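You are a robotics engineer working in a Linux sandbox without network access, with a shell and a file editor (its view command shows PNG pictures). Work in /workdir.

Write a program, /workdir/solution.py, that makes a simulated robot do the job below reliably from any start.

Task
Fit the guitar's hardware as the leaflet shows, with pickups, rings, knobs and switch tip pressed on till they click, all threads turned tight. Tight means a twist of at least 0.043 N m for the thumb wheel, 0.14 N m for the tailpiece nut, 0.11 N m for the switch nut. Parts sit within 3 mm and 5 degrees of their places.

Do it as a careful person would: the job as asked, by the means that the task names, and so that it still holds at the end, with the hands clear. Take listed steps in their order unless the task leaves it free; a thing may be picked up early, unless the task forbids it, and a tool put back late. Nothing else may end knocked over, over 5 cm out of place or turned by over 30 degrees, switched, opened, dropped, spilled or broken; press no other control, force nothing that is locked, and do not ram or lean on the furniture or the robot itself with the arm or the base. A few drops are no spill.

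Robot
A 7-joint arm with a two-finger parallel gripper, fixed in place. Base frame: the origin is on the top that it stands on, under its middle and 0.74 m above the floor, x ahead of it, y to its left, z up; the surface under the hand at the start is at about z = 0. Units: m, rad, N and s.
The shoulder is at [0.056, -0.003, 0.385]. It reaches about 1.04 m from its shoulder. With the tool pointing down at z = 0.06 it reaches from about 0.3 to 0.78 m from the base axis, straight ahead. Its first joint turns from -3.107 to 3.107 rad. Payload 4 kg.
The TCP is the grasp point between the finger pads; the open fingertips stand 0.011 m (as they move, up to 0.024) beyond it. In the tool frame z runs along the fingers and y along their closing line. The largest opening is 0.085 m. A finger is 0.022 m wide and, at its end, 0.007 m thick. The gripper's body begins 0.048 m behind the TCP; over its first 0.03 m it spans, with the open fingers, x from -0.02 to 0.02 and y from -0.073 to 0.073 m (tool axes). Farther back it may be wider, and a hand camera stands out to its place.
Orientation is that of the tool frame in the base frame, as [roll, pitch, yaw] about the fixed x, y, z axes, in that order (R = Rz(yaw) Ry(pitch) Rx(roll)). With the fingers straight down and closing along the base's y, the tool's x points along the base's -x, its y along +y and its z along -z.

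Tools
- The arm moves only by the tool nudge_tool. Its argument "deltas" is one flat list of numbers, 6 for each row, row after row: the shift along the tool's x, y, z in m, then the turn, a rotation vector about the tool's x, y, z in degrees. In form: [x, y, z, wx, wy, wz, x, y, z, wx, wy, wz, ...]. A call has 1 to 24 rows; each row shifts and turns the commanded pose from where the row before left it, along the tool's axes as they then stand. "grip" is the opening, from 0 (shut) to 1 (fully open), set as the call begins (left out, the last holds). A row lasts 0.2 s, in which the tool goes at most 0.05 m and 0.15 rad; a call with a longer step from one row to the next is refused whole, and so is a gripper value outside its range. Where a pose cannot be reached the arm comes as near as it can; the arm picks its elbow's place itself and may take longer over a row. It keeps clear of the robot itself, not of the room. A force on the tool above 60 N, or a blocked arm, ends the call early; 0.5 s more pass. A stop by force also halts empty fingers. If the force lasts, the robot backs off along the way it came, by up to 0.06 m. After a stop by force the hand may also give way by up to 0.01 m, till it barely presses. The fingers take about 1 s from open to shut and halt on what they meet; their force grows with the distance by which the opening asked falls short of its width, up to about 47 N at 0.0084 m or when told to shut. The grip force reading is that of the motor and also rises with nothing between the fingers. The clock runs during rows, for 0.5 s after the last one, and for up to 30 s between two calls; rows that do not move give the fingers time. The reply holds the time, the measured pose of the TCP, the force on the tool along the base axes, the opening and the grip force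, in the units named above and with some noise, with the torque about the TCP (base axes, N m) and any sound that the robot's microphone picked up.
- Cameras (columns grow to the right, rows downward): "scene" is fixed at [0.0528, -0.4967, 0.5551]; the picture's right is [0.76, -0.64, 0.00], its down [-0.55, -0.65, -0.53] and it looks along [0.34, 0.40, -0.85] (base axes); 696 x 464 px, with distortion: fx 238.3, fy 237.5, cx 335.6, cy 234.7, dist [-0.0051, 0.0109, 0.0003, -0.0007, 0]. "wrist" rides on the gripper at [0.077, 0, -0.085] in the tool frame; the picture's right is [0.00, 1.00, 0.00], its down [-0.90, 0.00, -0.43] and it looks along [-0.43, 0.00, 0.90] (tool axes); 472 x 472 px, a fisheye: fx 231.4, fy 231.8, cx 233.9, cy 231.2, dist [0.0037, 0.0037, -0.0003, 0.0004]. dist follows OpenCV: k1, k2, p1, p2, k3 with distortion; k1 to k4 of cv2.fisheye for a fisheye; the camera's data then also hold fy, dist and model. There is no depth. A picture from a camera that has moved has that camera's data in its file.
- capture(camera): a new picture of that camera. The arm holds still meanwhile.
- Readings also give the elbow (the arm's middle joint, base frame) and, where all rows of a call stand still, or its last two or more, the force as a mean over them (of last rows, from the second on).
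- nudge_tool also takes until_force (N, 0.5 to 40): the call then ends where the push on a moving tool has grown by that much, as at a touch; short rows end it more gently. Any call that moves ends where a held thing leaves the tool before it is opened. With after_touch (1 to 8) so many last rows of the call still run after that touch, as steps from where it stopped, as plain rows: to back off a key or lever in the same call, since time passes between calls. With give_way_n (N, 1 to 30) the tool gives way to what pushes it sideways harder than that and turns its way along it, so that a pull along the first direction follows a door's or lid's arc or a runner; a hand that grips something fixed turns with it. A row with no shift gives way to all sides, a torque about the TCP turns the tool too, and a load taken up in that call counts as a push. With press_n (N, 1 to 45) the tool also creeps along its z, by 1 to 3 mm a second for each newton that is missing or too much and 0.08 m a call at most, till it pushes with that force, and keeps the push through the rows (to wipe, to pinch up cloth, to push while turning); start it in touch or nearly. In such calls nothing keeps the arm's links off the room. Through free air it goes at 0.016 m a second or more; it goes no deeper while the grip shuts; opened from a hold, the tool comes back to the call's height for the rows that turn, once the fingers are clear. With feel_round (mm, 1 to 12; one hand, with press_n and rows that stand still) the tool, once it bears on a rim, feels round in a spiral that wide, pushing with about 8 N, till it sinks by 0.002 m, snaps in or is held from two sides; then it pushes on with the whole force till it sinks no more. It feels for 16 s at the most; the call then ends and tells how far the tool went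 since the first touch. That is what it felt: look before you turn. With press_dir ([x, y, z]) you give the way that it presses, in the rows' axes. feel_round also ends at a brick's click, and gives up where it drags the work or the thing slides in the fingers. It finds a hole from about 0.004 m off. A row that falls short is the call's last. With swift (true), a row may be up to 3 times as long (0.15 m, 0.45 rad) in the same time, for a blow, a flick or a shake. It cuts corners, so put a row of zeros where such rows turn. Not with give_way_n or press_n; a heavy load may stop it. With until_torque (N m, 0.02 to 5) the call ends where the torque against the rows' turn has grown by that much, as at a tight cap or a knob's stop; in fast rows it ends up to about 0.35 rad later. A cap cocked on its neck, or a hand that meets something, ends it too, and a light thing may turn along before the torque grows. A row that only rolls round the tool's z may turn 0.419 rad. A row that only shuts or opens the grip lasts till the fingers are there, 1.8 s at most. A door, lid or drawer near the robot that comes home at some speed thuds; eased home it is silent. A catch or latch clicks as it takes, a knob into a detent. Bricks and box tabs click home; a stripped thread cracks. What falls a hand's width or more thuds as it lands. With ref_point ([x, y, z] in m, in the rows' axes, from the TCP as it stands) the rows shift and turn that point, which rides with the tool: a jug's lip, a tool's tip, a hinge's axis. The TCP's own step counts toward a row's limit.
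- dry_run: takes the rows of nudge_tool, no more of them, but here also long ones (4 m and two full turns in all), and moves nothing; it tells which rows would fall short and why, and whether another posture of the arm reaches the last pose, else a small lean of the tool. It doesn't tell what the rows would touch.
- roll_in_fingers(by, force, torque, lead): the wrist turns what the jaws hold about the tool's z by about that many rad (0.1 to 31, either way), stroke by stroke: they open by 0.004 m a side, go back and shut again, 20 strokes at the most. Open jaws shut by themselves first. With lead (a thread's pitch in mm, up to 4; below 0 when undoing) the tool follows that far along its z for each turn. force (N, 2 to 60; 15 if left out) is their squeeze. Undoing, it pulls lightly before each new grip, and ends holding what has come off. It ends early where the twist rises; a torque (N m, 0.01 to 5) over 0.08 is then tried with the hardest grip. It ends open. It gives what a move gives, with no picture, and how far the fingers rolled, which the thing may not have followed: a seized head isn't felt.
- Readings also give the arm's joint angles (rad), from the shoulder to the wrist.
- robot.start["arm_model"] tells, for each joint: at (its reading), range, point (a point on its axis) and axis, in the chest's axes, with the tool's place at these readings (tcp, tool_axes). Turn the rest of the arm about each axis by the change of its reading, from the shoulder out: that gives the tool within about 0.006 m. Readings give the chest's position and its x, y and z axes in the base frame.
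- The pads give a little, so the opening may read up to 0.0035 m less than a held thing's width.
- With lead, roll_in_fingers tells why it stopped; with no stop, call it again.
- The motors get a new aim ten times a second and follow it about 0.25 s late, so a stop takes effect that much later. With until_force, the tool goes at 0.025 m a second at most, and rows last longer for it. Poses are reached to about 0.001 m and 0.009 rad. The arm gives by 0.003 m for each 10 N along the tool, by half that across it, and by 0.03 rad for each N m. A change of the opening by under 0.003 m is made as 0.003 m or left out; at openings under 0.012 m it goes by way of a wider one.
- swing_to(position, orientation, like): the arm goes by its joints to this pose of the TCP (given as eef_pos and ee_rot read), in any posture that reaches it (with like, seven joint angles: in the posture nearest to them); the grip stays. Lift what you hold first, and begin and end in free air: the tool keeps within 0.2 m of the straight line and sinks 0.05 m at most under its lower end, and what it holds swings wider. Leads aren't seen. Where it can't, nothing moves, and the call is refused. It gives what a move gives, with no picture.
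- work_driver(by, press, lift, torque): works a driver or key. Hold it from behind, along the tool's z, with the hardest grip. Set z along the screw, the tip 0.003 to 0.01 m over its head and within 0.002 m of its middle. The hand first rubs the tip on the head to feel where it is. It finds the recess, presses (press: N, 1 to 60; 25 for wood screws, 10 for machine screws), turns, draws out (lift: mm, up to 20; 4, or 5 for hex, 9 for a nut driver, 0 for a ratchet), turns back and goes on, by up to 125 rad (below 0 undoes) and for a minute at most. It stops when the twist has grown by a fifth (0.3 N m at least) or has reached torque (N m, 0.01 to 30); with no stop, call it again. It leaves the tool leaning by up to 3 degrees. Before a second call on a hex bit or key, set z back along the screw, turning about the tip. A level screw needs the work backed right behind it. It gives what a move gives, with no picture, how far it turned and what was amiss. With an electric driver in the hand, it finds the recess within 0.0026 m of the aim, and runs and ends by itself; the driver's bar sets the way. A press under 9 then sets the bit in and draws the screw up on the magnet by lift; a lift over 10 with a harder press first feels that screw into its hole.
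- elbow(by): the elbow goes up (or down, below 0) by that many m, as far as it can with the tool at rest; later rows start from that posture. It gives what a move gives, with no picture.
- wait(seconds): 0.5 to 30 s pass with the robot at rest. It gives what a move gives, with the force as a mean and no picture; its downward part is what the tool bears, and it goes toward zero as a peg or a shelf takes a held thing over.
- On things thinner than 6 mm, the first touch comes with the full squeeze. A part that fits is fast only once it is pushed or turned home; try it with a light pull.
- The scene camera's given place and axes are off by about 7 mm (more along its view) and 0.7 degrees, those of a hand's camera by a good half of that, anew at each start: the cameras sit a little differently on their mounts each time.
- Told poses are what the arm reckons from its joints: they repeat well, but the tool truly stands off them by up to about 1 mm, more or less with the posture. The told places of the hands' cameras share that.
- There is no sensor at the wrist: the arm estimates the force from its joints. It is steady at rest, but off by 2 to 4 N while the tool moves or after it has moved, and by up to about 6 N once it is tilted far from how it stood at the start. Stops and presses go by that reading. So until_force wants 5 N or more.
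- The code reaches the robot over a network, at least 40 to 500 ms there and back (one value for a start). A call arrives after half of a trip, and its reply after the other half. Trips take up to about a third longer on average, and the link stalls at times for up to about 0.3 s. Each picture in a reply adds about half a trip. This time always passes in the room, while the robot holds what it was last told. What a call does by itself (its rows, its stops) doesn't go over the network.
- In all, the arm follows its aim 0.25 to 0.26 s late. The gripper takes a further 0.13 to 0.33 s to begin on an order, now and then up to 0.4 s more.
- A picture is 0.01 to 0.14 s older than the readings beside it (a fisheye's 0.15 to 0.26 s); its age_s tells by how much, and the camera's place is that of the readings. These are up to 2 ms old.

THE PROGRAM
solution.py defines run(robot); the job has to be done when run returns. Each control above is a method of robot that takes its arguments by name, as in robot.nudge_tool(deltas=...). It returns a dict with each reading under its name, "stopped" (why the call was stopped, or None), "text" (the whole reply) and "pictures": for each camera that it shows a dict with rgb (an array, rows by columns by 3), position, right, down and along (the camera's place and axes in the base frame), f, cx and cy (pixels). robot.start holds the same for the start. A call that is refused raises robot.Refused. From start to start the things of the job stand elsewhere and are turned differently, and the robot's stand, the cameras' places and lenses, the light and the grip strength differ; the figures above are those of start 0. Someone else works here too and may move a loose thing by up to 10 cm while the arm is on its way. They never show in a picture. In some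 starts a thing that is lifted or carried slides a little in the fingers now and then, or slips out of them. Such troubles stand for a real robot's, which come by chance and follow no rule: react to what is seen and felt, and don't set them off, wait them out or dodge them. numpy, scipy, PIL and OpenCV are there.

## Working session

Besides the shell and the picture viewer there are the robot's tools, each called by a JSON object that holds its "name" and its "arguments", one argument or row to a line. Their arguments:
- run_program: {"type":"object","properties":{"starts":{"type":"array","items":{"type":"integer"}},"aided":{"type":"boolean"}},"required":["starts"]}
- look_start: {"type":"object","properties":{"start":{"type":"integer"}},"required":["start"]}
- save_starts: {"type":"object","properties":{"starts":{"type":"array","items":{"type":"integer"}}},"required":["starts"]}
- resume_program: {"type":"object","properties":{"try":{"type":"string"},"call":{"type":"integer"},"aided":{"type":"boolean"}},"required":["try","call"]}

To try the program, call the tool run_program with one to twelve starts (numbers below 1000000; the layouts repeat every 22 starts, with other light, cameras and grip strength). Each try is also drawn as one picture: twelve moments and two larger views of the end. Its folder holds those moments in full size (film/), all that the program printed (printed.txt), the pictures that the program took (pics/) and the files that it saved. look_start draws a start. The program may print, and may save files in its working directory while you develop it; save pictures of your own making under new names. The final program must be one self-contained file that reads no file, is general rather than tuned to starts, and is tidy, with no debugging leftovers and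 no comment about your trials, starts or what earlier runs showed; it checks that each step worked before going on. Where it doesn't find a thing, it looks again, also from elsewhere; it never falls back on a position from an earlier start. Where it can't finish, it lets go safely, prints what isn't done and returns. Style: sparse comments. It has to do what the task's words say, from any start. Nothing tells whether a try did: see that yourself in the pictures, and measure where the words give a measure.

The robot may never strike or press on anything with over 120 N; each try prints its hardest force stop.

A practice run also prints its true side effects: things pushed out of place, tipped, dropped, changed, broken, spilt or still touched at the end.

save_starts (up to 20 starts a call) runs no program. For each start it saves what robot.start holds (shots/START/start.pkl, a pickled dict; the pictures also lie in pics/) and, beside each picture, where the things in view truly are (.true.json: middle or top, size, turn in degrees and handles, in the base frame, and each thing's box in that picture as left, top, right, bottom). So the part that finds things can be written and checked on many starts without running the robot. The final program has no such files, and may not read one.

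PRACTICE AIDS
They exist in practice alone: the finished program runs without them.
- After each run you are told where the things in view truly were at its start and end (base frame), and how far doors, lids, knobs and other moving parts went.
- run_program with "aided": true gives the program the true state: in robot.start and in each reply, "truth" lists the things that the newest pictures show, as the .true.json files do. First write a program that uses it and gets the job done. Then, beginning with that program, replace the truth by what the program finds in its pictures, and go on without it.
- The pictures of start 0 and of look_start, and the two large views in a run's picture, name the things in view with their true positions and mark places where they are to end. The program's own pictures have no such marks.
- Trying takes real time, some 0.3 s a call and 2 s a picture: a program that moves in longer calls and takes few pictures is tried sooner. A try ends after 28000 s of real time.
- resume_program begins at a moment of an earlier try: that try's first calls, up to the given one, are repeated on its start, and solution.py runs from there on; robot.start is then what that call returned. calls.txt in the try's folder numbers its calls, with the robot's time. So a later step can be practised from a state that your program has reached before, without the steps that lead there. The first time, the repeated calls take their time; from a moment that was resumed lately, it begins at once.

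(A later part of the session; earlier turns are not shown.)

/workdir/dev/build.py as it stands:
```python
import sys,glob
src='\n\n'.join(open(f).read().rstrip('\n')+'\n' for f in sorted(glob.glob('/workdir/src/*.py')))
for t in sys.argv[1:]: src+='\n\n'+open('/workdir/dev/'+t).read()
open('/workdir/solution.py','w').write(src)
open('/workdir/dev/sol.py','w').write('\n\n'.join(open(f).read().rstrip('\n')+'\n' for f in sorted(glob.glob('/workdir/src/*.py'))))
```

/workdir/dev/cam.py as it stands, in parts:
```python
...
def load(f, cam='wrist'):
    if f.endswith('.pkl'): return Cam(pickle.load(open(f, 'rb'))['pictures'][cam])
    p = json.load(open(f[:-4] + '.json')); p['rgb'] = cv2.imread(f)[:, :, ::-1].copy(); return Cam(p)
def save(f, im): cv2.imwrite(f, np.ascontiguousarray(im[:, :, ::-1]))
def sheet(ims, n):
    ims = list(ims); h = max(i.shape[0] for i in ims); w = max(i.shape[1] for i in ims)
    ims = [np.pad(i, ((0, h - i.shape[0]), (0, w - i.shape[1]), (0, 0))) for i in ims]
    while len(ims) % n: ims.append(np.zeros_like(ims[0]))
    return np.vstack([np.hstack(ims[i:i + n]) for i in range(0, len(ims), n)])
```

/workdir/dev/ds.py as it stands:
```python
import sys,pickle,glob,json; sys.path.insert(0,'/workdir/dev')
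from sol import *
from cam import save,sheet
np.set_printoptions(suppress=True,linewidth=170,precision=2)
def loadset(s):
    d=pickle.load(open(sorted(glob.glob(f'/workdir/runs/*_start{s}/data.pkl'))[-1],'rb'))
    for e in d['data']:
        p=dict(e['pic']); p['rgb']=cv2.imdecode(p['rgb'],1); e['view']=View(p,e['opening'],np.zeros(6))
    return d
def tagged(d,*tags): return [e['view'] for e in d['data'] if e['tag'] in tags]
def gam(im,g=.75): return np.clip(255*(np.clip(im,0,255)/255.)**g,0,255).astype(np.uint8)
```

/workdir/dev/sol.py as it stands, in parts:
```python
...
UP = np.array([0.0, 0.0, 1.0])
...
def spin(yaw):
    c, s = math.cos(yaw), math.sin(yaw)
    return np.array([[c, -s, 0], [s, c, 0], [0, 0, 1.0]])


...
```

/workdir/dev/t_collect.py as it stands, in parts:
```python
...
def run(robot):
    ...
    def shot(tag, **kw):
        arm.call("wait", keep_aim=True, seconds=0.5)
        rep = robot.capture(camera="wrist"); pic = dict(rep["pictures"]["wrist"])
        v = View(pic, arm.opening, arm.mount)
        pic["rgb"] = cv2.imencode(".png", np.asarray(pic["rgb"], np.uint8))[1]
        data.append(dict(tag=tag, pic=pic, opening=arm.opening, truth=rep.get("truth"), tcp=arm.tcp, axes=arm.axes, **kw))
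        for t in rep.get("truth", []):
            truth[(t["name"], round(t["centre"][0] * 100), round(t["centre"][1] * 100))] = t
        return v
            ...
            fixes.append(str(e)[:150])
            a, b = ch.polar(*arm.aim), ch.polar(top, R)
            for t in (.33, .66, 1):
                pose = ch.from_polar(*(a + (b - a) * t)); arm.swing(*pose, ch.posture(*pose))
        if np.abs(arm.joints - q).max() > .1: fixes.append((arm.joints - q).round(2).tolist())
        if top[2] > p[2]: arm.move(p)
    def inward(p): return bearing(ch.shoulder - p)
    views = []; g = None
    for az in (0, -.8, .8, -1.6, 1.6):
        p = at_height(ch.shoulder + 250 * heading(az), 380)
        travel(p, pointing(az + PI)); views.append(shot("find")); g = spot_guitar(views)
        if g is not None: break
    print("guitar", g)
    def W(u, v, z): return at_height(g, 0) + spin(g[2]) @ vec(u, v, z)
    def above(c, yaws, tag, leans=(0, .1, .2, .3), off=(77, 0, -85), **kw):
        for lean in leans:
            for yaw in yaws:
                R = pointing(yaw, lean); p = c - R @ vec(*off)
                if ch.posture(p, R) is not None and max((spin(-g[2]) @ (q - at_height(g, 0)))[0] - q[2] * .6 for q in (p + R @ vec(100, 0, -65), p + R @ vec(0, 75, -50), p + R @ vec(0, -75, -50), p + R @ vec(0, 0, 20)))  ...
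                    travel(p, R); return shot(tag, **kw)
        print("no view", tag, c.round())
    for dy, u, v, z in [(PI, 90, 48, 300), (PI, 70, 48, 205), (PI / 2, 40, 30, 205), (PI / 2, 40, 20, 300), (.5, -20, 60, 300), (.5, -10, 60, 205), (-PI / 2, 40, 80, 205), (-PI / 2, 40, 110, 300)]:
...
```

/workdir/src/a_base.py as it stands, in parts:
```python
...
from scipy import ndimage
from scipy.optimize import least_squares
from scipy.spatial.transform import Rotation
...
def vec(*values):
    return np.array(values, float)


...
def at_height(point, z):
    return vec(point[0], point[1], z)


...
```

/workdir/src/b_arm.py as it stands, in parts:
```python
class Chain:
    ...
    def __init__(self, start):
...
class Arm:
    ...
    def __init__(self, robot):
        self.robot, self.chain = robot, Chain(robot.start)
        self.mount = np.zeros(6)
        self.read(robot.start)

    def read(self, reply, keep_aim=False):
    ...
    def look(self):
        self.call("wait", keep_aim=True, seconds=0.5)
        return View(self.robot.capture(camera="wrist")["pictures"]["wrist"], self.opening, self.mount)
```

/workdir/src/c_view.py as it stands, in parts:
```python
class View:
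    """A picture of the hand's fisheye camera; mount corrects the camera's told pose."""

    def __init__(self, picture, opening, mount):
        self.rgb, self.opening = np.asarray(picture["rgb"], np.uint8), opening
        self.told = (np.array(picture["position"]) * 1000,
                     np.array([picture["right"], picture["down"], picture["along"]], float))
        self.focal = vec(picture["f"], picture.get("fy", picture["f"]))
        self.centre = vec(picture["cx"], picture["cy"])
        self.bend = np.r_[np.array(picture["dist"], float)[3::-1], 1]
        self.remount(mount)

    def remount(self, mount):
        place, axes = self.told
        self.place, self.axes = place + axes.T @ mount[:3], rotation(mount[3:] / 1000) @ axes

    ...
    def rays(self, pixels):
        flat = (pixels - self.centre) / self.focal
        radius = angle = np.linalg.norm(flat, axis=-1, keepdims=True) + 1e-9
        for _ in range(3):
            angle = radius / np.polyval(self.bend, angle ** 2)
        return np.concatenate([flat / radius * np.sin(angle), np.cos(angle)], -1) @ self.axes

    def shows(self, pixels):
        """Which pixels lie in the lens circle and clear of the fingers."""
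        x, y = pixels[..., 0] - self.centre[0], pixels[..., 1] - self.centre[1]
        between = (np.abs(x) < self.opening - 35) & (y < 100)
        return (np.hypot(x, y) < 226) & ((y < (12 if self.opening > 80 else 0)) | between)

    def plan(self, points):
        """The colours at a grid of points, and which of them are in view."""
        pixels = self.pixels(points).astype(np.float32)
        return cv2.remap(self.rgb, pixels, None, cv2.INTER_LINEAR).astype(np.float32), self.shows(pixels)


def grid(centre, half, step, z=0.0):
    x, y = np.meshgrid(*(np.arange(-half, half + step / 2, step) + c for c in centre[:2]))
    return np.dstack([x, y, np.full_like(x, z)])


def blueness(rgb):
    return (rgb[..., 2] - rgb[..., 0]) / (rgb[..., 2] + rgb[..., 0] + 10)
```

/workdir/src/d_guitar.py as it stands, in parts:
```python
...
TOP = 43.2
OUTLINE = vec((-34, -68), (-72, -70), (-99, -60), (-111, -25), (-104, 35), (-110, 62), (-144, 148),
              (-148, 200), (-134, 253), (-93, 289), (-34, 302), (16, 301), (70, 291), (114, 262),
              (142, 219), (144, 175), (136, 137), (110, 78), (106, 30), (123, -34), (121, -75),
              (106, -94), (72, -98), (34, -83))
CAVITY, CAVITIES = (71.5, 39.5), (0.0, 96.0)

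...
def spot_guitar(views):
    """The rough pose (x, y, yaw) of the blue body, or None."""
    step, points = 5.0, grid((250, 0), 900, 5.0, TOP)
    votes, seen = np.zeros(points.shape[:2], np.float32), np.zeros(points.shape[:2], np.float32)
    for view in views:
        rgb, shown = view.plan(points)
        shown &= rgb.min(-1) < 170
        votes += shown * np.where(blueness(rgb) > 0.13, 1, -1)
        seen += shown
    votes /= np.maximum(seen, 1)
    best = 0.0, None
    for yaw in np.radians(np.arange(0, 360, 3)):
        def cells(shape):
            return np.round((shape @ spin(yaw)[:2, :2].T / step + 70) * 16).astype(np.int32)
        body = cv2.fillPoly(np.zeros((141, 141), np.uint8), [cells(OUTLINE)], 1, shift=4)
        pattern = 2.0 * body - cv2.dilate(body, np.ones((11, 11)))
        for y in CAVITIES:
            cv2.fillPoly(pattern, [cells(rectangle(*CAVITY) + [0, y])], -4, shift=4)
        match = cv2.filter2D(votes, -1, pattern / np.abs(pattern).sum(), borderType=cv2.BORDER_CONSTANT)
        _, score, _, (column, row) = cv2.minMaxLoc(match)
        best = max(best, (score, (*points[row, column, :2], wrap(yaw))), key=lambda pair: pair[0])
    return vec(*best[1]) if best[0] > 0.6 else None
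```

View /workdir/tmp/a.png

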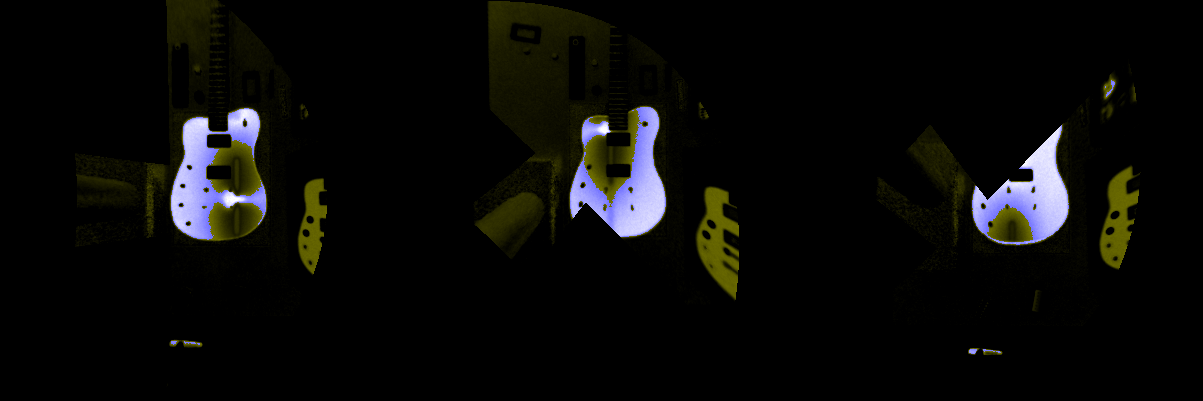

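```bash
cd /workdir; python - <<'E'
s=open('src/d_guitar.py').read()
a=s.index('    votes, seen ='); b=s.index('    best = 0.0')
s=s[:a]+'''    votes = np.full(points.shape[:2], -2, np.float32)
    for view in views:
        rgb, shown = view.plan(points)
        votes = np.maximum(votes, np.where(shown, np.clip((blueness(rgb) - 0.11) / 0.08, -1, 1), -2))
    votes[votes < -1] = 0
'''+s[b:]
s=s.replace("best[0] > 0.6","best[0] > 0.55")
open('src/d_guitar.py','w').write(s)
s=open('src/c_view.py').read()
s=s.replace('''    def __init__(self, picture, opening, mount):
        self.rgb, self.opening = np.asarray(picture["rgb"], np.uint8), opening
''','''    def __init__(self, picture, opening, mount, gains):
        self.rgb, self.opening = np.asarray(picture["rgb"], np.float32) * np.float32(gains), opening
''').replace(".astype(np.float32), self.shows(pixels)",", self.shows(pixels)")
s+='''

def white_balance(views):
    """Gains that make the table, the commonest dull colour, a neutral mid grey."""
    colours = np.concatenate([rgb[shown] for rgb, shown in
                              (view.plan(grid(view.place, 350, 7.0)) for view in views)])
    colours = colours[(colours.min(1) > 60) & (colours.max(1) < 230) & (np.abs(blueness(colours)) < 0.15)]
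    grey = np.median(colours, 0)
    for _ in range(3):
        grey = np.median(colours[np.abs(blueness(colours) - blueness(grey)) < 0.04], 0)
    return np.float32(125 / grey)
'''
open('src/c_view.py','w').write(s)
s=open('src/b_arm.py').read()
s=s.replace("self.mount = np.zeros(6)","self.mount, self.gains = np.zeros(6), np.ones(3)").replace('''        return View(self.robot.capture(camera="wrist")["pictures"]["wrist"], self.opening, self.mount)''','''        picture = self.robot.capture(camera="wrist")["pictures"]["wrist"]
        return View(picture, self.opening, self.mount, self.gains)''')
open('src/b_arm.py','w').write(s)
s=open('dev/t_collect.py').read()
s=s.replace("v = View(pic, arm.opening, arm.mount)","v = View(pic, arm.opening, arm.mount, np.ones(3))")
s=s.replace('''views.append(shot("find")); g = spot_guitar(views)
        if g is not None: break''','''views.append(shot("find"))
    w = white_balance(views)
    for v in views: v.rgb = v.rgb * w
    g = spot_guitar(views)''').replace("(0, -.8, .8, -1.6, 1.6)","(-.7, 0, .7)")
open('dev/t_collect.py','w').write(s)
s=open('dev/ds.py').read()
s=s.replace("e['view']=View(p,e['opening'],np.zeros(6))","e['view']=View(p,e['opening'],np.zeros(6),np.ones(3))\n    w=white_balance(tagged(d,'find')); d['w']=w\n    for e in d['data']: e['view'].rgb*=w")
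s=s.replace("from cam import save,sheet","from cam import sheet\ndef save(f,im): cv2.imwrite(f,np.clip(im,0,255).astype(np.uint8)[:,:,::-1])")
open('dev/ds.py','w').write(s)
E
python dev/build.py t_collect.py; cat > /tmp/v.py <<'E'
import sys; sys.path.insert(0,'/workdir/dev')
from ds import *
vs=[]
for f in sorted(glob.glob('/workdir/runs/015_start8/pics/*wrist.png')):
    p=json.load(open(f[:-4]+'.json')); p['rgb']=cv2.imread(f)[:,:,::-1].copy(); vs.append(View(p,85,np.zeros(6),np.ones(3)))
vs=vs[1:4]; w=white_balance(vs); print(w)
for v in vs: v.rgb*=w
print(spot_guitar(vs),[spot_guitar([v]) for v in vs])
E
python /tmp/v.py
```

```text
[0.94 1.01 1.13]
[ 305. -175.    0.] [array([ 305., -180.,    0.]), array([ 300., -185.,    0.]), None]
```

{"name": "run_program", "arguments": {
  "starts": [20,8],
  "aided": true
}}

```text
start 20: the program crashed; ended at 95 s after 53 calls; force stops 0; side effects: none; picture: runs/016_start20/film.png
truly, at the start (base frame, m): guitar bridge middle [0.63, 0.061, 0.006], turned 61.0 degrees; guitar tailpiece middle [0.715, -0.021, 0.006], turned 49.0 degrees; switch plate middle [0.497, -0.26, 0.018], turned 135.0 degrees; guitar pickup middle [0.05, 0.258, 0.013], turned 86.0 degrees; pickup ring middle [0.617, -0.047, 0.004], turned 43.0 degrees; guitar pickup middle [0.185, 0.334, 0.013], turned 49.0 degrees; pickup ring middle [0.741, -0.159, 0.004], turned 51.0 degrees; thumb wheel middle [0.439, -0.196, 0.015], turned -42.0 degrees; tailpiece nut middle [0.523, -0.474, 0.007], turned 163.0 degrees; thumb wheel middle [0.462, -0.224, 0.019], turned -45.0 degrees; tailpiece nut middle [0.42, -0.318, 0.007], turned -102.0 degrees; volume knob middle [0.472, -0.143, 0.008], turned -45.0 degrees; volume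 knob middle [0.328, -0.355, 0.008], turned 15.0 degrees; tone knob middle [0.608, -0.155, 0.008], turned -50.0 degrees; tone knob middle [0.858, -0.146, 0.008], turned 48.0 degrees; switch nut middle [0.532, -0.294, 0.02], turned -48.0 degrees
truly, at the end (base frame, m): guitar bridge middle [0.63, 0.061, 0.006], turned 61.0 degrees; guitar tailpiece middle [0.715, -0.021, 0.006], turned 49.0 degrees; switch plate middle [0.497, -0.26, 0.018], turned 135.0 degrees; guitar pickup middle [0.05, 0.258, 0.013], turned 86.0 degrees; pickup ring middle [0.617, -0.047, 0.004], turned 43.0 degrees; guitar pickup middle [0.185, 0.334, 0.013], turned 49.0 degrees; pickup ring middle [0.741, -0.159, 0.004], turned 51.0 degrees; thumb wheel middle [0.439, -0.196, 0.015], turned -42.0 degrees; tailpiece nut middle [0.523, -0.474, 0.007], turned 163.0 degrees; thumb wheel middle [0.462, -0.224, 0.019], turned -45.0 degrees; tailpiece nut middle [0.42, -0.318, 0.007], turned -102.0 degrees; volume knob middle [0.472, -0.143, 0.008], turned -45.0 degrees; volume knob middle [0.328, -0.355, 0.008], turned 15.0 degrees; tone knob middle [0.858, -0.146, 0.008], turned 48.0 degrees; switch nut middle [0.532, -0.294, 0.02], turned -48.0 degrees; switch tip middle [0.65, -0.347, 0.01], turned -20.0 degrees
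guitar [415.          25.           0.78539816]
Traceback (most recent call last):
  File "solution.py", line 354, in run
    c = W(u, v, 320); above(c, [inward(c) + d for d in (0, .5, -.5, 1, -1, 1.5, -1.5, 2, -2, 2.5, -2.5)], "survey")
                      ~~~~~^^^^^^^^^^^^^^^^^^^^^^^^^^^^^^^^^^^^^^^^^^^^^^^^^^^^^^^^^^^^^^^^^^^^^^^^^^^^^^^^^^^^^^^^
  File "solution.py", line 349, in above
    travel(p, R); return shot(tag, **kw)
    ~~~~~~^^^^^^
  File "solution.py", line 331, in travel
    pose = ch.from_polar(*(a + (b - a) * t)); arm.swing(*pose, ch.posture(*pose))
                                              ~~~~~~~~~^^^^^^^^^^^^^^^^^^^^^^^^^^
  File "solution.py", line 184, in swing
    self.call("swing_to", position=(tcp / 1000).tolist(), orientation=orientation.tolist(),
    ~~~~~~~~~^^^^^^^^^^^^^^^^^^^^^^^^^^^^^^^^^^^^^^^^^^^^^^^^^^^^^^^^^^^^^^^^^^^^^^^^^^^^^^
  File "solution.py", line 152, in call
    raise Trouble(f"{name} was refused: {refusal}") from None
<run_path>.Trouble: swing_to was refused: it found no way there; nothing moved

start 8: the program ran to its end; ended at 449 s after 266 calls; force stops 0; side effects: none; picture: runs/016_start8/film.png
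truly, at the start (base frame, m): guitar bridge middle [0.468, -0.38, 0.006], turned 1.0 degrees; guitar tailpiece middle [0.509, -0.322, 0.006], turned 175.0 degrees; switch plate middle [0.168, -0.435, 0.018], turned 90.0 degrees; guitar pickup middle [0.178, 0.333, 0.013], turned 27.0 degrees; pickup ring middle [0.403, -0.37, 0.004], turned -2.0 degrees; guitar pickup middle [0.363, 0.309, 0.013], turned 11.0 degrees; pickup ring middle [-0.001, -0.525, 0.004], turned -81.0 degrees; thumb wheel middle [0.168, -0.335, 0.019], turned -90.0 degrees; tailpiece nut middle [0.095, -0.448, 0.007], turned -25.0 degrees; thumb wheel middle [0.181, -0.37, 0.011], turned -90.0 degrees; tailpiece nut middle [0.002, -0.467, 0.007], turned -25.0 degrees; volume knob middle [0.233, -0.335, 0.008], turned -90.0 degrees; volume knob middle [0.295, -0.453, 0.008], turned -77.0 degrees; tone knob middle [0.226, -0.427, 0.008], turned -92.0 degrees; tone knob middle [0.298, -0.565, 0.008], turned -84.0 degrees; switch nut middle [0.168, -0.485, 0.02], turned -90.0 degrees
truly, at the end (base frame, m): guitar bridge middle [0.468, -0.38, 0.006], turned 1.0 degrees; guitar tailpiece middle [0.509, -0.322, 0.006], turned 175.0 degrees; switch plate middle [0.168, -0.435, 0.018], turned 90.0 degrees; guitar pickup middle [0.178, 0.333, 0.013], turned 27.0 degrees; pickup ring middle [0.403, -0.37, 0.004], turned -2.0 degrees; guitar pickup middle [0.363, 0.309, 0.013], turned 11.0 degrees; pickup ring middle [-0.001, -0.525, 0.004], turned -81.0 degrees; thumb wheel middle [0.168, -0.335, 0.019], turned -90.0 degrees; tailpiece nut middle [0.095, -0.448, 0.007], turned -25.0 degrees; thumb wheel middle [0.181, -0.37, 0.011], turned -90.0 degrees; tailpiece nut middle [0.002, -0.467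, 0.007], turned -25.0 degrees; volume knob middle [0.233, -0.335, 0.008], turned -90.0 degrees; tone knob middle [0.226, -0.427, 0.008], turned -92.0 degrees; tone knob middle [0.298, -0.565, 0.008], turned -84.0 degrees; switch nut middle [0.168, -0.485, 0.02], turned -90.0 degrees; switch tip middle [0.493, -0.459, 0.006], turned -125.0 degrees
guitar [ 305. -175.    0.]
no view survey [ 405. -715.  320.]
17
61 [[-0.11, 0.0, -0.11, -0.01, 0.01, 0.0, -0.02], [0.11, -0.0, 0.11, 0.0, -0.02, 0.0, 0.03], [0.14, 0.0, 0.15, 0.01, -0.02, -0.0, 0.03]] 3
```

```bash
cd /workdir; cat >> src/d_guitar.py <<'E'


def placed(pose, points):
    """Points of a frame at pose (x, y, yaw), in the base frame."""
    return points @ spin(pose[2]).T + [pose[0], pose[1], 0]


def cavity_rims():
    """Points on the cavities' rims, with normals that point into the blue."""
    length, width = CAVITY
    rows = []
    for y in CAVITIES:
        for s in (-1, 1):
            rows += [(t * length, y + s * width / 2, TOP, 0, s, 0) for t in np.linspace(-0.4, 0.4, 11)]
            rows += [(s * length / 2, y + t * width, TOP, s, 0, 0) for t in np.linspace(-0.35, 0.35, 7)]
    return np.hsplit(np.array(rows), 2)


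def blue_edges(view, points, normals, reach):
    """Where the blue begins near each point: indices, pixels and normals in the picture."""
    pixels = view.pixels(points)
    along = view.pixels(points + np.cross(normals, UP)) - pixels
    across = along[:, ::-1] * [1, -1] / np.linalg.norm(along, axis=1, keepdims=True)
    across *= np.sign(((view.pixels(points + normals) - pixels) * across).sum(1))[:, None]
    offsets = np.arange(-reach - 3, reach + 3.1, 0.5)
    rgb = view.sample(pixels[:, None] + offsets[:, None] * across[:, None])
    blue = rgb[..., 2] - rgb[..., 0]
    level = ndimage.uniform_filter1d(np.maximum(blue, 0), 4, axis=1)
    best = np.argmax(level[:, 9:-3] - 1.5 * level[:, 3:-9], axis=1) + 6
    window = np.take_along_axis(blue, best[:, None] + np.arange(-6, 7), 1)
    low, high = window[:, :2].mean(1), window[:, -2:].mean(1)
    share = (window[:, 1:-1] - low[:, None]) / np.maximum(high - low, 1)[:, None]
    found = pixels + (offsets[best] + 2.75 - share.sum(1) / 2)[:, None] * across
    good = np.flatnonzero((high > 22) & (low < 0.35 * high) & view.shows(found) & (rgb.max((1, 2)) < 250))
    return good, found[good], across[good]
E
python - <<'E'
s=open('/workdir/src/c_view.py').read()
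a=s.index('    def plan(self'); b=s.index('def grid(')
s=s[:a]+'''    def sample(self, pixels, layer=None):
        layer = self.rgb if layer is None else layer
        return cv2.remap(layer, pixels.astype(np.float32), None, cv2.INTER_LINEAR)

    def plan(self, points):
        """The colours at a grid of points, and which of them are in view."""
        pixels = self.pixels(points)
        return self.sample(pixels), self.shows(pixels)


'''+s[b:]
open('/workdir/src/c_view.py','w').write(s)
E
python dev/build.py t_collect.py
cat > /tmp/v.py <<'E'
import sys; sys.path.insert(0,'/workdir/dev')
from ds import *
from scipy.interpolate import CubicSpline
def calib(views,g):
    P,N=cavity_rims(); x=np.r_[np.zeros(6),g]
    for reach in (16,8,4,2):
        for v in views: v.remount(x[:6])
        obs=[blue_edges(v,placed(x[6:],P),N@spin(x[8]).T,reach) for v in views]
        def res(x):
            out=[]
            for v,(i,u,n) in zip(views,obs):
                v.remount(x[:6]); out.append(((v.pixels(placed(x[6:],P[i]))-u)*n).sum(1))
            return np.concatenate(out)
        x=least_squares(res,x,loss='soft_l1',f_scale=.3,x_scale=[1]*8+[.005]).x; r=res(x)
    print(len(r),np.median(abs(r)),x,[len(o[0]) for o in obs]); return x
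out=[]
t=np.r_[0,np.cumsum(np.linalg.norm(np.diff(OUTLINE,axis=0),axis=1))]; sp=CubicSpline(t,OUTLINE); ts=np.arange(15,t[-1]-15,10)
P=np.c_[sp(ts),0*ts+TOP]; T=sp(ts,1); T/=np.linalg.norm(T,axis=1,keepdims=True); N=np.c_[T[:,1],-T[:,0],0*ts]
print(P[40],N[40])
for s in (5,2,3,8):
    d=loadset(s); x=calib(tagged(d,'cal'),d['g']); print([t['centre'] for t in d['truth'] if t['name']=='electric guitar'])
    for v in tagged(d,'cal','survey','find'):
        v.remount(x[:6]); Pw=placed(x[6:],P); Nw=N@spin(x[8]).T
        i,u,n=blue_edges(v,Pw,Nw,5); r=v.rays(u); Q=v.place+r*((TOP-v.place[2])/r[:,2])[:,None]
        off=((Q-Pw[i])*Nw[i]).sum(1); c=v.place-Pw[i]; ang=np.arctan2((c*Nw[i]).sum(1),c[:,2])
        out+=[(s,k,a,o) for k,a,o in zip(i,ang,off)]
out=np.array(out); np.save('/workdir/tmp/outl.npy',out); np.save('/workdir/tmp/outP.npy',np.c_[P,N])
m=np.array([np.median(out[(out[:,1]==k)&(out[:,2]>.15)&(out[:,2]<.6),3]) for k in range(len(P))])
r=out[:,3]-m[out[:,1].astype(int)]
for a in np.arange(-.8,1,.1):
    k=(out[:,2]>=a)&(out[:,2]<a+.1); print(round(a,1),k.sum(),[np.nanmedian(r[k&(out[:,0]==s)]).round(2) for s in (5,2,3,8)],np.nanmedian(abs(r[k]-np.nanmedian(r[k]))).round(2))
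E
python /tmp/v.py 2>&1 | grep -v Warn | sed 's/np.float64//g'
```

```text
  return np.nanmean(a, axis, out=out, keepdims=keepdims)
[-119.01  271.39   43.2 ] [ 0.68 -0.73  0.  ]
463 0.19664839732055914 [   0.37   -2.41   -2.05    2.2     0.15   -8.07  302.43 -278.39   -0.  ] [58, 53, 58, 45, 59, 65, 57, 68]
[[0.301, -0.428, 0.037]]
476 0.1937814635419388 [ -3.42   0.06  -0.85   5.17  -0.97  -1.   303.12 -79.21  -0.  ] [55, 72, 60, 48, 61, 64, 54, 62]
[]
453 0.20091393771072394 [  1.06  -3.79 -11.57  -0.31   3.65   0.34 303.32 -78.84   0.  ] [54, 64, 56, 41, 53, 61, 60, 64]
[[0.301, -0.228, 0.037]]
505 0.1800171688379436 [  -3.4    -2.03   -7.79   13.18   -0.16    1.97  303.48 -178.89    0.  ] [67, 72, 60, 49, 64, 66, 57, 70]
[[0.301, -0.328, 0.037]]
-0.8 0 [(nan), (nan), (nan), (nan)] nan
-0.7 0 [(nan), (nan), (nan), (nan)] nan
-0.6 11 [(-3.95), (-1.89), (-6.92), (-1.6)] 2.23
-0.5 35 [(-1.8), (-3.91), (-7.14), (-9.46)] 1.95
-0.4 94 [(-2.02), (-0.99), (-1.57), (-1.59)] 0.51
-0.3 110 [(-1.89), (-1.0), (-1.63), (-1.87)] 0.8
-0.2 150 [(-1.22), (-1.95), (-1.83), (-1.75)] 0.71
-0.1 201 [(-1.65), (-1.58), (-1.62), (-1.62)] 0.5
-0.0 401 [(-0.9), (-0.82), (-1.16), (-1.23)] 0.39
0.1 411 [(-0.57), (-0.5), (-0.77), (-0.83)] 0.4
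0.2 416 [(-0.2), (-0.28), (-0.4), (-0.31)] 0.32
0.3 450 [(0.19), (0.05), (-0.23), (-0.08)] 0.26
0.4 602 [(0.29), (0.09), (0.0), (0.04)] 0.25
0.5 503 [(0.42), (0.36), (0.12), (0.35)] 0.29
0.6 434 [(0.72), (0.41), (0.27), (0.48)] 0.37
0.7 453 [(0.69), (0.57), (0.2), (0.34)] 0.5
0.8 115 [(0.3), (0.65), (0.42), (0.95)] 0.44
0.9 34 [(0.6), (nan), (0.8), (1.12)] 0.68
```

```bash
cd /workdir; cat > /tmp/v.py <<'E'
import sys; sys.path.insert(0,'/workdir/dev')
from ds import *
from scipy.interpolate import CubicSpline
from scipy.spatial import cKDTree
o=np.load('/workdir/tmp/outl.npy'); PN=np.load('/workdir/tmp/outP.npy'); o=o[(o[:,2]>.1)&(o[:,2]<.75)]
k=o[:,1].astype(int); off=o[:,3]-4*np.tan(o[:,2]/2)   # inward offset of the vertical silhouette
Q=PN[k,:2]+off[:,None]*PN[k,3:5]
def dist(C):
    t=np.arange(len(C)); sp=CubicSpline(t,C); ts=np.linspace(0,len(C)-1,3000); D=sp(ts); T=sp(ts,1); T/=np.linalg.norm(T,axis=1,keepdims=True)
    i=cKDTree(D).query(Q)[1]; return ((Q-D[i])*np.c_[T[i,1],-T[i,0]]).sum(1)
t=np.r_[0,np.cumsum(np.linalg.norm(np.diff(OUTLINE,axis=0),axis=1))]; sp=CubicSpline(t,OUTLINE); ts=np.linspace(0,t[-1],30)
C0=sp(ts); T=sp(ts,1); T/=np.linalg.norm(T,axis=1,keepdims=True); N=np.c_[T[:,1],-T[:,0]]
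a=least_squares(lambda a:np.r_[dist(C0+a[:,None]*N),a*.05],np.zeros(30),loss='soft_l1',f_scale=.3).x
C=C0+a[:,None]*N
# slide the knots along the curve to whole numbers
sp=CubicSpline(np.arange(30),C); C2=[]
for i in range(30):
    c=sp(np.clip(i+np.linspace(-.07,.07,400),0,29)); e=np.linalg.norm(c-c.round(),axis=1); C2.append(c[np.argmin(e)].round())
C2=np.array(C2); print([tuple(int(x) for x in c) for c in C2]); r=dist(C2); print(np.median(abs(r)),np.median(abs(dist(C))))
print(np.array([np.median(r[k==j]) for j in range(0,len(PN),2) if (k==j).any()]))
E
python /tmp/v.py 2>&1 | grep -v Warn
```

```text
[(-36, -69), (-74, -71), (-104, -54), (-112, -13), (-106, 26), (-111, 62), (-128, 99), (-140, 136), (-149, 174), (-148, 211), (-139, 248), (-112, 279), (-79, 296), (-42, 303), (1, 303), (38, 299), (74, 290), (109, 268), (133, 240), (145, 201), (143, 166), (132, 127), (116, 93), (107, 56), (108, 14), (119, -21), (125, -57), (107, -94), (71, -99), (34, -83)]
0.42421873785034864 0.39004945765136406
[-0.93 -0.09  0.58 -0.59  0.49  0.35 -0.28  0.02  0.48 -0.2  -0.29  0.5   0.46 -0.43 -0.32  0.27  0.18 -0.25  0.28 -0.16 -0.28  0.08  0.11 -0.09 -0.07 -0.17 -0.08 -0.17
 -0.31  0.16  0.07 -0.51 -0.35  0.5  -0.1  -0.89  0.08  0.61 -0.29 -0.45  0.27  0.07 -0.13  0.08  0.18 -0.11 -0.06 -0.19  0.11  0.42 -0.34 -0.91  0.99  0.08 -1.05]
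```

```bash
cd /workdir; python - <<'E'
s=open('/workdir/src/d_guitar.py').read()
a=s.index('OUTLINE = '); b=s.index('CAVITY, CAV')
s=s[:a]+'''OUTLINE = vec((-36, -69), (-74, -71), (-104, -54), (-112, -13), (-106, 26), (-111, 62), (-128, 99),
              (-140, 136), (-149, 174), (-148, 211), (-139, 248), (-112, 279), (-79, 296), (-42, 303),
              (1, 303), (38, 299), (74, 290), (109, 268), (133, 240), (145, 201), (143, 166), (132, 127),
              (116, 93), (107, 56), (108, 14), (119, -21), (125, -57), (107, -94), (71, -99), (34, -83))
EDGE_RADIUS = 4.0
'''+s[b:]
s=s.replace('''def cavity_rims():''','''def cavity_rims(cavities):''').replace('''    for y in CAVITIES:
        for s in (-1, 1):''','''    for y in cavities:
        for s in (-1, 1):''').replace("np.hsplit(np.array(rows), 2)","np.hsplit(np.array(rows).reshape(-1, 6), 2)")
s+='''

class Guitar:
    """Keeps track of the guitar's pose (x, y, yaw) by the edges of its blue top."""

    def __init__(self, pose):
        self.pose, self.cavities = pose, list(CAVITIES)
        curve = CubicSpline(np.arange(len(OUTLINE)), np.c_[OUTLINE, np.full(len(OUTLINE), TOP)])
        steps = np.arange(0.5, len(OUTLINE) - 1.5, 0.2)
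        self.edge, self.inward = curve(steps), np.cross(curve(steps, 1), UP)
        self.inward /= np.linalg.norm(self.inward, axis=1, keepdims=True)

    def place(self, x, y, z=TOP):
        return placed(self.pose, vec(x, y, z))

    def local(self, points):
        return (points - at_height(self.pose, 0)) @ spin(self.pose[2])

    def skyline(self, view):
        """The rounded edge as this view sees it from over the body: indices and points."""
        sight = self.local(view.place) - self.edge
        angle = np.arctan2((sight * self.inward).sum(1), sight[:, 2])
        seen = np.flatnonzero((angle > 0.1) & (angle < 0.75))
        return seen, (self.edge + self.inward * EDGE_RADIUS * np.tan(angle / 2)[:, None])[seen]

    def fit(self, views, mount=None, reaches=(12, 5, 2)):
        """Refines the pose, and the camera's mount if given. Returns the share of edges that agree."""
        share = 0.0
        for reach in reaches:
            sightings, expected = [], 0
            for view in views:
                points, normals = cavity_rims(self.cavities)
                if mount is None:
                    seen, skyline = self.skyline(view)
                    points, normals = np.r_[points, skyline], np.r_[normals, self.inward[seen]]
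                expected += view.shows(view.pixels(placed(self.pose, points))).sum()
                good, pixels, across = blue_edges(view, placed(self.pose, points),
                                                  normals @ spin(self.pose[2]).T, reach)
                sightings.append((view, points[good], pixels, across))
            if sum(len(sighting[1]) for sighting in sightings) < 30:
                return 0.0

            def misses(state):
                for view in views if mount is not None else ():
                    view.remount(state[3:])
                return np.concatenate([((view.pixels(placed(state, points)) - pixels) * across).sum(1)
                                       for view, points, pixels, across in sightings])

            state = self.pose if mount is None else np.r_[self.pose, mount]
            state = least_squares(misses, state, loss="soft_l1", f_scale=0.3, x_scale="jac").x
            self.pose, share = state[:3], (np.abs(misses(state)) < 0.8).sum() / expected
            if mount is not None:
                mount[:] = state[3:]
        return share

    def trace_edge(self, views):
        """Moves the stored edge onto the one that is seen."""
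        shifts = [[] for _ in self.edge]
        for view in views:
            seen, skyline = self.skyline(view)
            good, pixels, _ = blue_edges(view, placed(self.pose, skyline),
                                         self.inward[seen] @ spin(self.pose[2]).T, 4)
            for index, gap in zip(seen[good], self.local(view.ground(pixels, TOP)) - skyline[good]):
                shifts[index].append(gap @ self.inward[index])
        self.edge += self.inward * vec(*(np.median(shift) if shift else 0 for shift in shifts))[:, None]
'''
open('/workdir/src/d_guitar.py','w').write(s)
s=open('/workdir/src/c_view.py').read()
s=s.replace('''    def shows(self''','''    def ground(self, pixels, z):
        rays = self.rays(pixels)
        return self.place + rays * (z - self.place[2]) / rays[..., 2:]

    def shows(self''')
open('/workdir/src/c_view.py','w').write(s)
s=open('/workdir/src/a_base.py').read()
s=s.replace("from scipy.optimize","from scipy.interpolate import CubicSpline\nfrom scipy.optimize")
open('/workdir/src/a_base.py','w').write(s)
E
cat >> dev/ds.py <<'E'
def calibrated(s):
    d=loadset(s); g=Guitar(d['g'].copy()); m=np.zeros(6); d['share']=g.fit(tagged(d,'cal'),m,(16,8,4,2))
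    for e in d['data']: e['view'].remount(m)
    g.trace_edge(tagged(d,'cal','find')); d['G']=g; d['mount']=m; return d
def ortho(v,z,x0,x1,y0,y1,res,pose=(0,0,0),lines=50,g=.7):
    X,Y=np.meshgrid(np.arange(x0,x1,res),np.arange(y0,y1,res),indexing='ij')
    im,sh=v.plan(placed(pose,np.dstack([X,Y,0*X+z]))); im=gam(im,g)
    if lines:
        for u in range(-1000,1000,lines):
            i=int((u-x0)/res); j=int((u-y0)/res)
            if 0<=i<im.shape[0]: im[i,::4]=(255,255,0); cv2.putText(im,str(u),(2,i-2),0,.4,(255,0,0))
            if 0<=j<im.shape[1]: im[::4,j]=(255,255,0); cv2.putText(im,str(u),(j+2,12),0,.4,(255,0,0))
    return im
E
python dev/build.py t_collect.py
cat > /tmp/v.py <<'E'
import sys; sys.path.insert(0,'/workdir/dev')
from ds import *
for s in (2,3,8,5):
    d=calibrated(s); g=d['G']; p0=g.pose.copy(); print(s,d['share'],p0)
    for cav in ([0,96],[]):
        g.cavities=cav; o=[]
        for v in tagged(d,'cal','survey')[:9]:
            g.pose=p0+[3,-3,.01]; sh=g.fit([v]); o.append([*(g.place(0,100)-placed(p0,vec(0,100,0)))[:2],(g.pose-p0)[2]*1000,sh])
        print(np.array(o).T)
    g.pose=p0
vs=tagged(d,'survey'); print([v.place for v in vs[2:5]])
save('/workdir/tmp/a.png',sheet([ortho(v,70,-200,200,-200,300,1,g=.45) for v in (vs[2],vs[3],vs[4],vs[5],tagged(d,'find')[0],tagged(d,'find')[2])],3))
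E
python /tmp/v.py 2>&1 | grep -v Warn | tail -22
```

```text
 [-0.04 -0.17 -0.03  0.1   0.24  0.07 -0.   -0.21 -0.47]
 [ 1.3   1.1   0.13 -0.02  0.54  0.11  0.74 -0.58 -3.24]
 [ 1.    1.    0.98  1.    1.    1.    1.    0.99  0.98]]
8 0.8857644991212654 [ 303.48 -178.89    0.  ]
[[-0.09 -0.03 -0.23 -0.02  0.07 -0.04 -0.02  0.19  0.04]
 [ 0.06 -0.05  0.03  0.04  0.14 -0.06  0.06  0.01  0.33]
 [ 1.07  0.79  0.36  0.66  1.04  0.41  1.19 -0.41 -1.95]
 [ 0.96  1.    0.89  0.85  0.96  0.96  0.92  0.97  1.  ]]
[[-0.08 -0.03 -0.26 -0.01  0.09  0.01  0.07  0.21  0.28]
 [-0.18 -0.2  -0.23  0.34  0.33  0.63  0.81 -0.02  0.24]
 [ 0.96  1.5   1.36  0.33  1.12 -1.45 -1.2  -0.18 -3.36]
 [ 1.    1.    1.    1.    1.    1.    1.    1.    1.  ]]
5 0.8309352517985612 [ 302.43 -278.39   -0.  ]
[[ 0.05  0.19  0.02  0.12  0.11  0.31  0.17  0.01 -0.04]
 [-0.02 -0.04 -0.15  0.2   0.05  0.09  0.05  0.13  0.53]
 [-0.54  0.7  -0.14 -0.39 -0.33 -1.19 -0.18 -2.29 -5.49]
 [ 0.9   0.94  0.87  0.82  0.93  0.95  0.91  0.97  0.98]]
[[ 0.17  0.16  0.06  0.2   0.18  0.4   0.34  0.08  0.51]
 [-0.06 -0.35 -0.43  0.41  0.36  0.56  0.98  0.35  0.71]
 [ 0.11  1.89  0.48 -0.52 -0.1  -1.96 -2.17 -2.3  -3.96]
 [ 1.    1.    1.    1.    1.    0.97  1.    1.    1.  ]]
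[array([241.46, 147.88, 323.12]), array([ 49.03, 125.23, 323.02]), array([199.58, -91.95, 323.51])]
```

View /workdir/tmp/a.png

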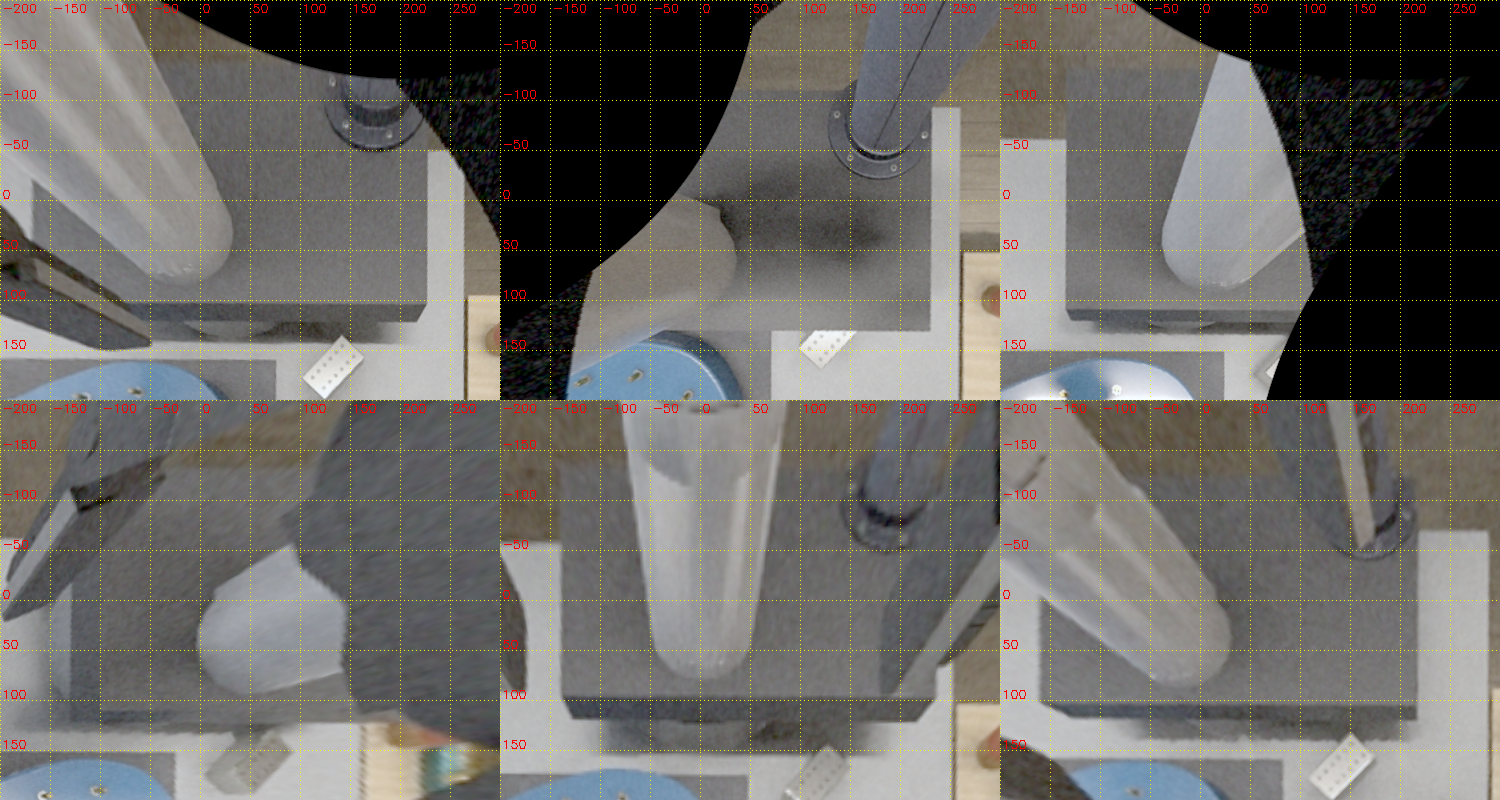

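```bash
cd /workdir
cat > /tmp/v.py <<'E'
import sys; sys.path.insert(0,'/workdir/dev')
from ds import *
vs=[View(pickle.load(open(f,'rb'))['pictures']['wrist'],85,np.zeros(6),np.ones(3)) for f in sorted(glob.glob('/workdir/runs/005_start1/g*.pkl'))]
g=Guitar(vec(302,20,0)); m=np.zeros(6); print(g.fit(vs[:20],m,(16,8,4,2)),m,g.pose)
for v in vs: v.remount(m)
ims=[]
for i,u in ((24,0),(25,0),(28,0),(25,25),(28,-25)):
    Z,Y=np.meshgrid(np.arange(80,-10,-.4),np.arange(-620,-20,.4),indexing='ij'); im=gam(vs[i].plan(placed(g.pose,np.dstack([0*Z+u,Y,Z])))[0],.55)
    for z in range(0,80,10): im[int((80-z)/.4),::6]=(255,255,0); cv2.putText(im,str(z),(2,int((80-z)/.4)),0,.4,(255,0,0))
    for y in range(-600,0,100): cv2.putText(im,str(y),(int((y+620)/.4),12),0,.4,(255,0,0))
    ims.append(im); print(g.local(vs[i].place))
save('/workdir/tmp/a.png',sheet(ims,1))
E
python /tmp/v.py 2>&1 | grep -v Warn | tail -22
```

```text
0.8074866310160428 [-3.99  5.18 -2.96  5.71 -7.68 -8.11] [302.81  21.73   0.  ]
[ 212.29 -267.11   83.63]
[ 211.19 -418.43   81.14]
[-184.   -354.57  102.96]
[ 211.19 -418.43   81.14]
[-184.   -354.57  102.96]
```

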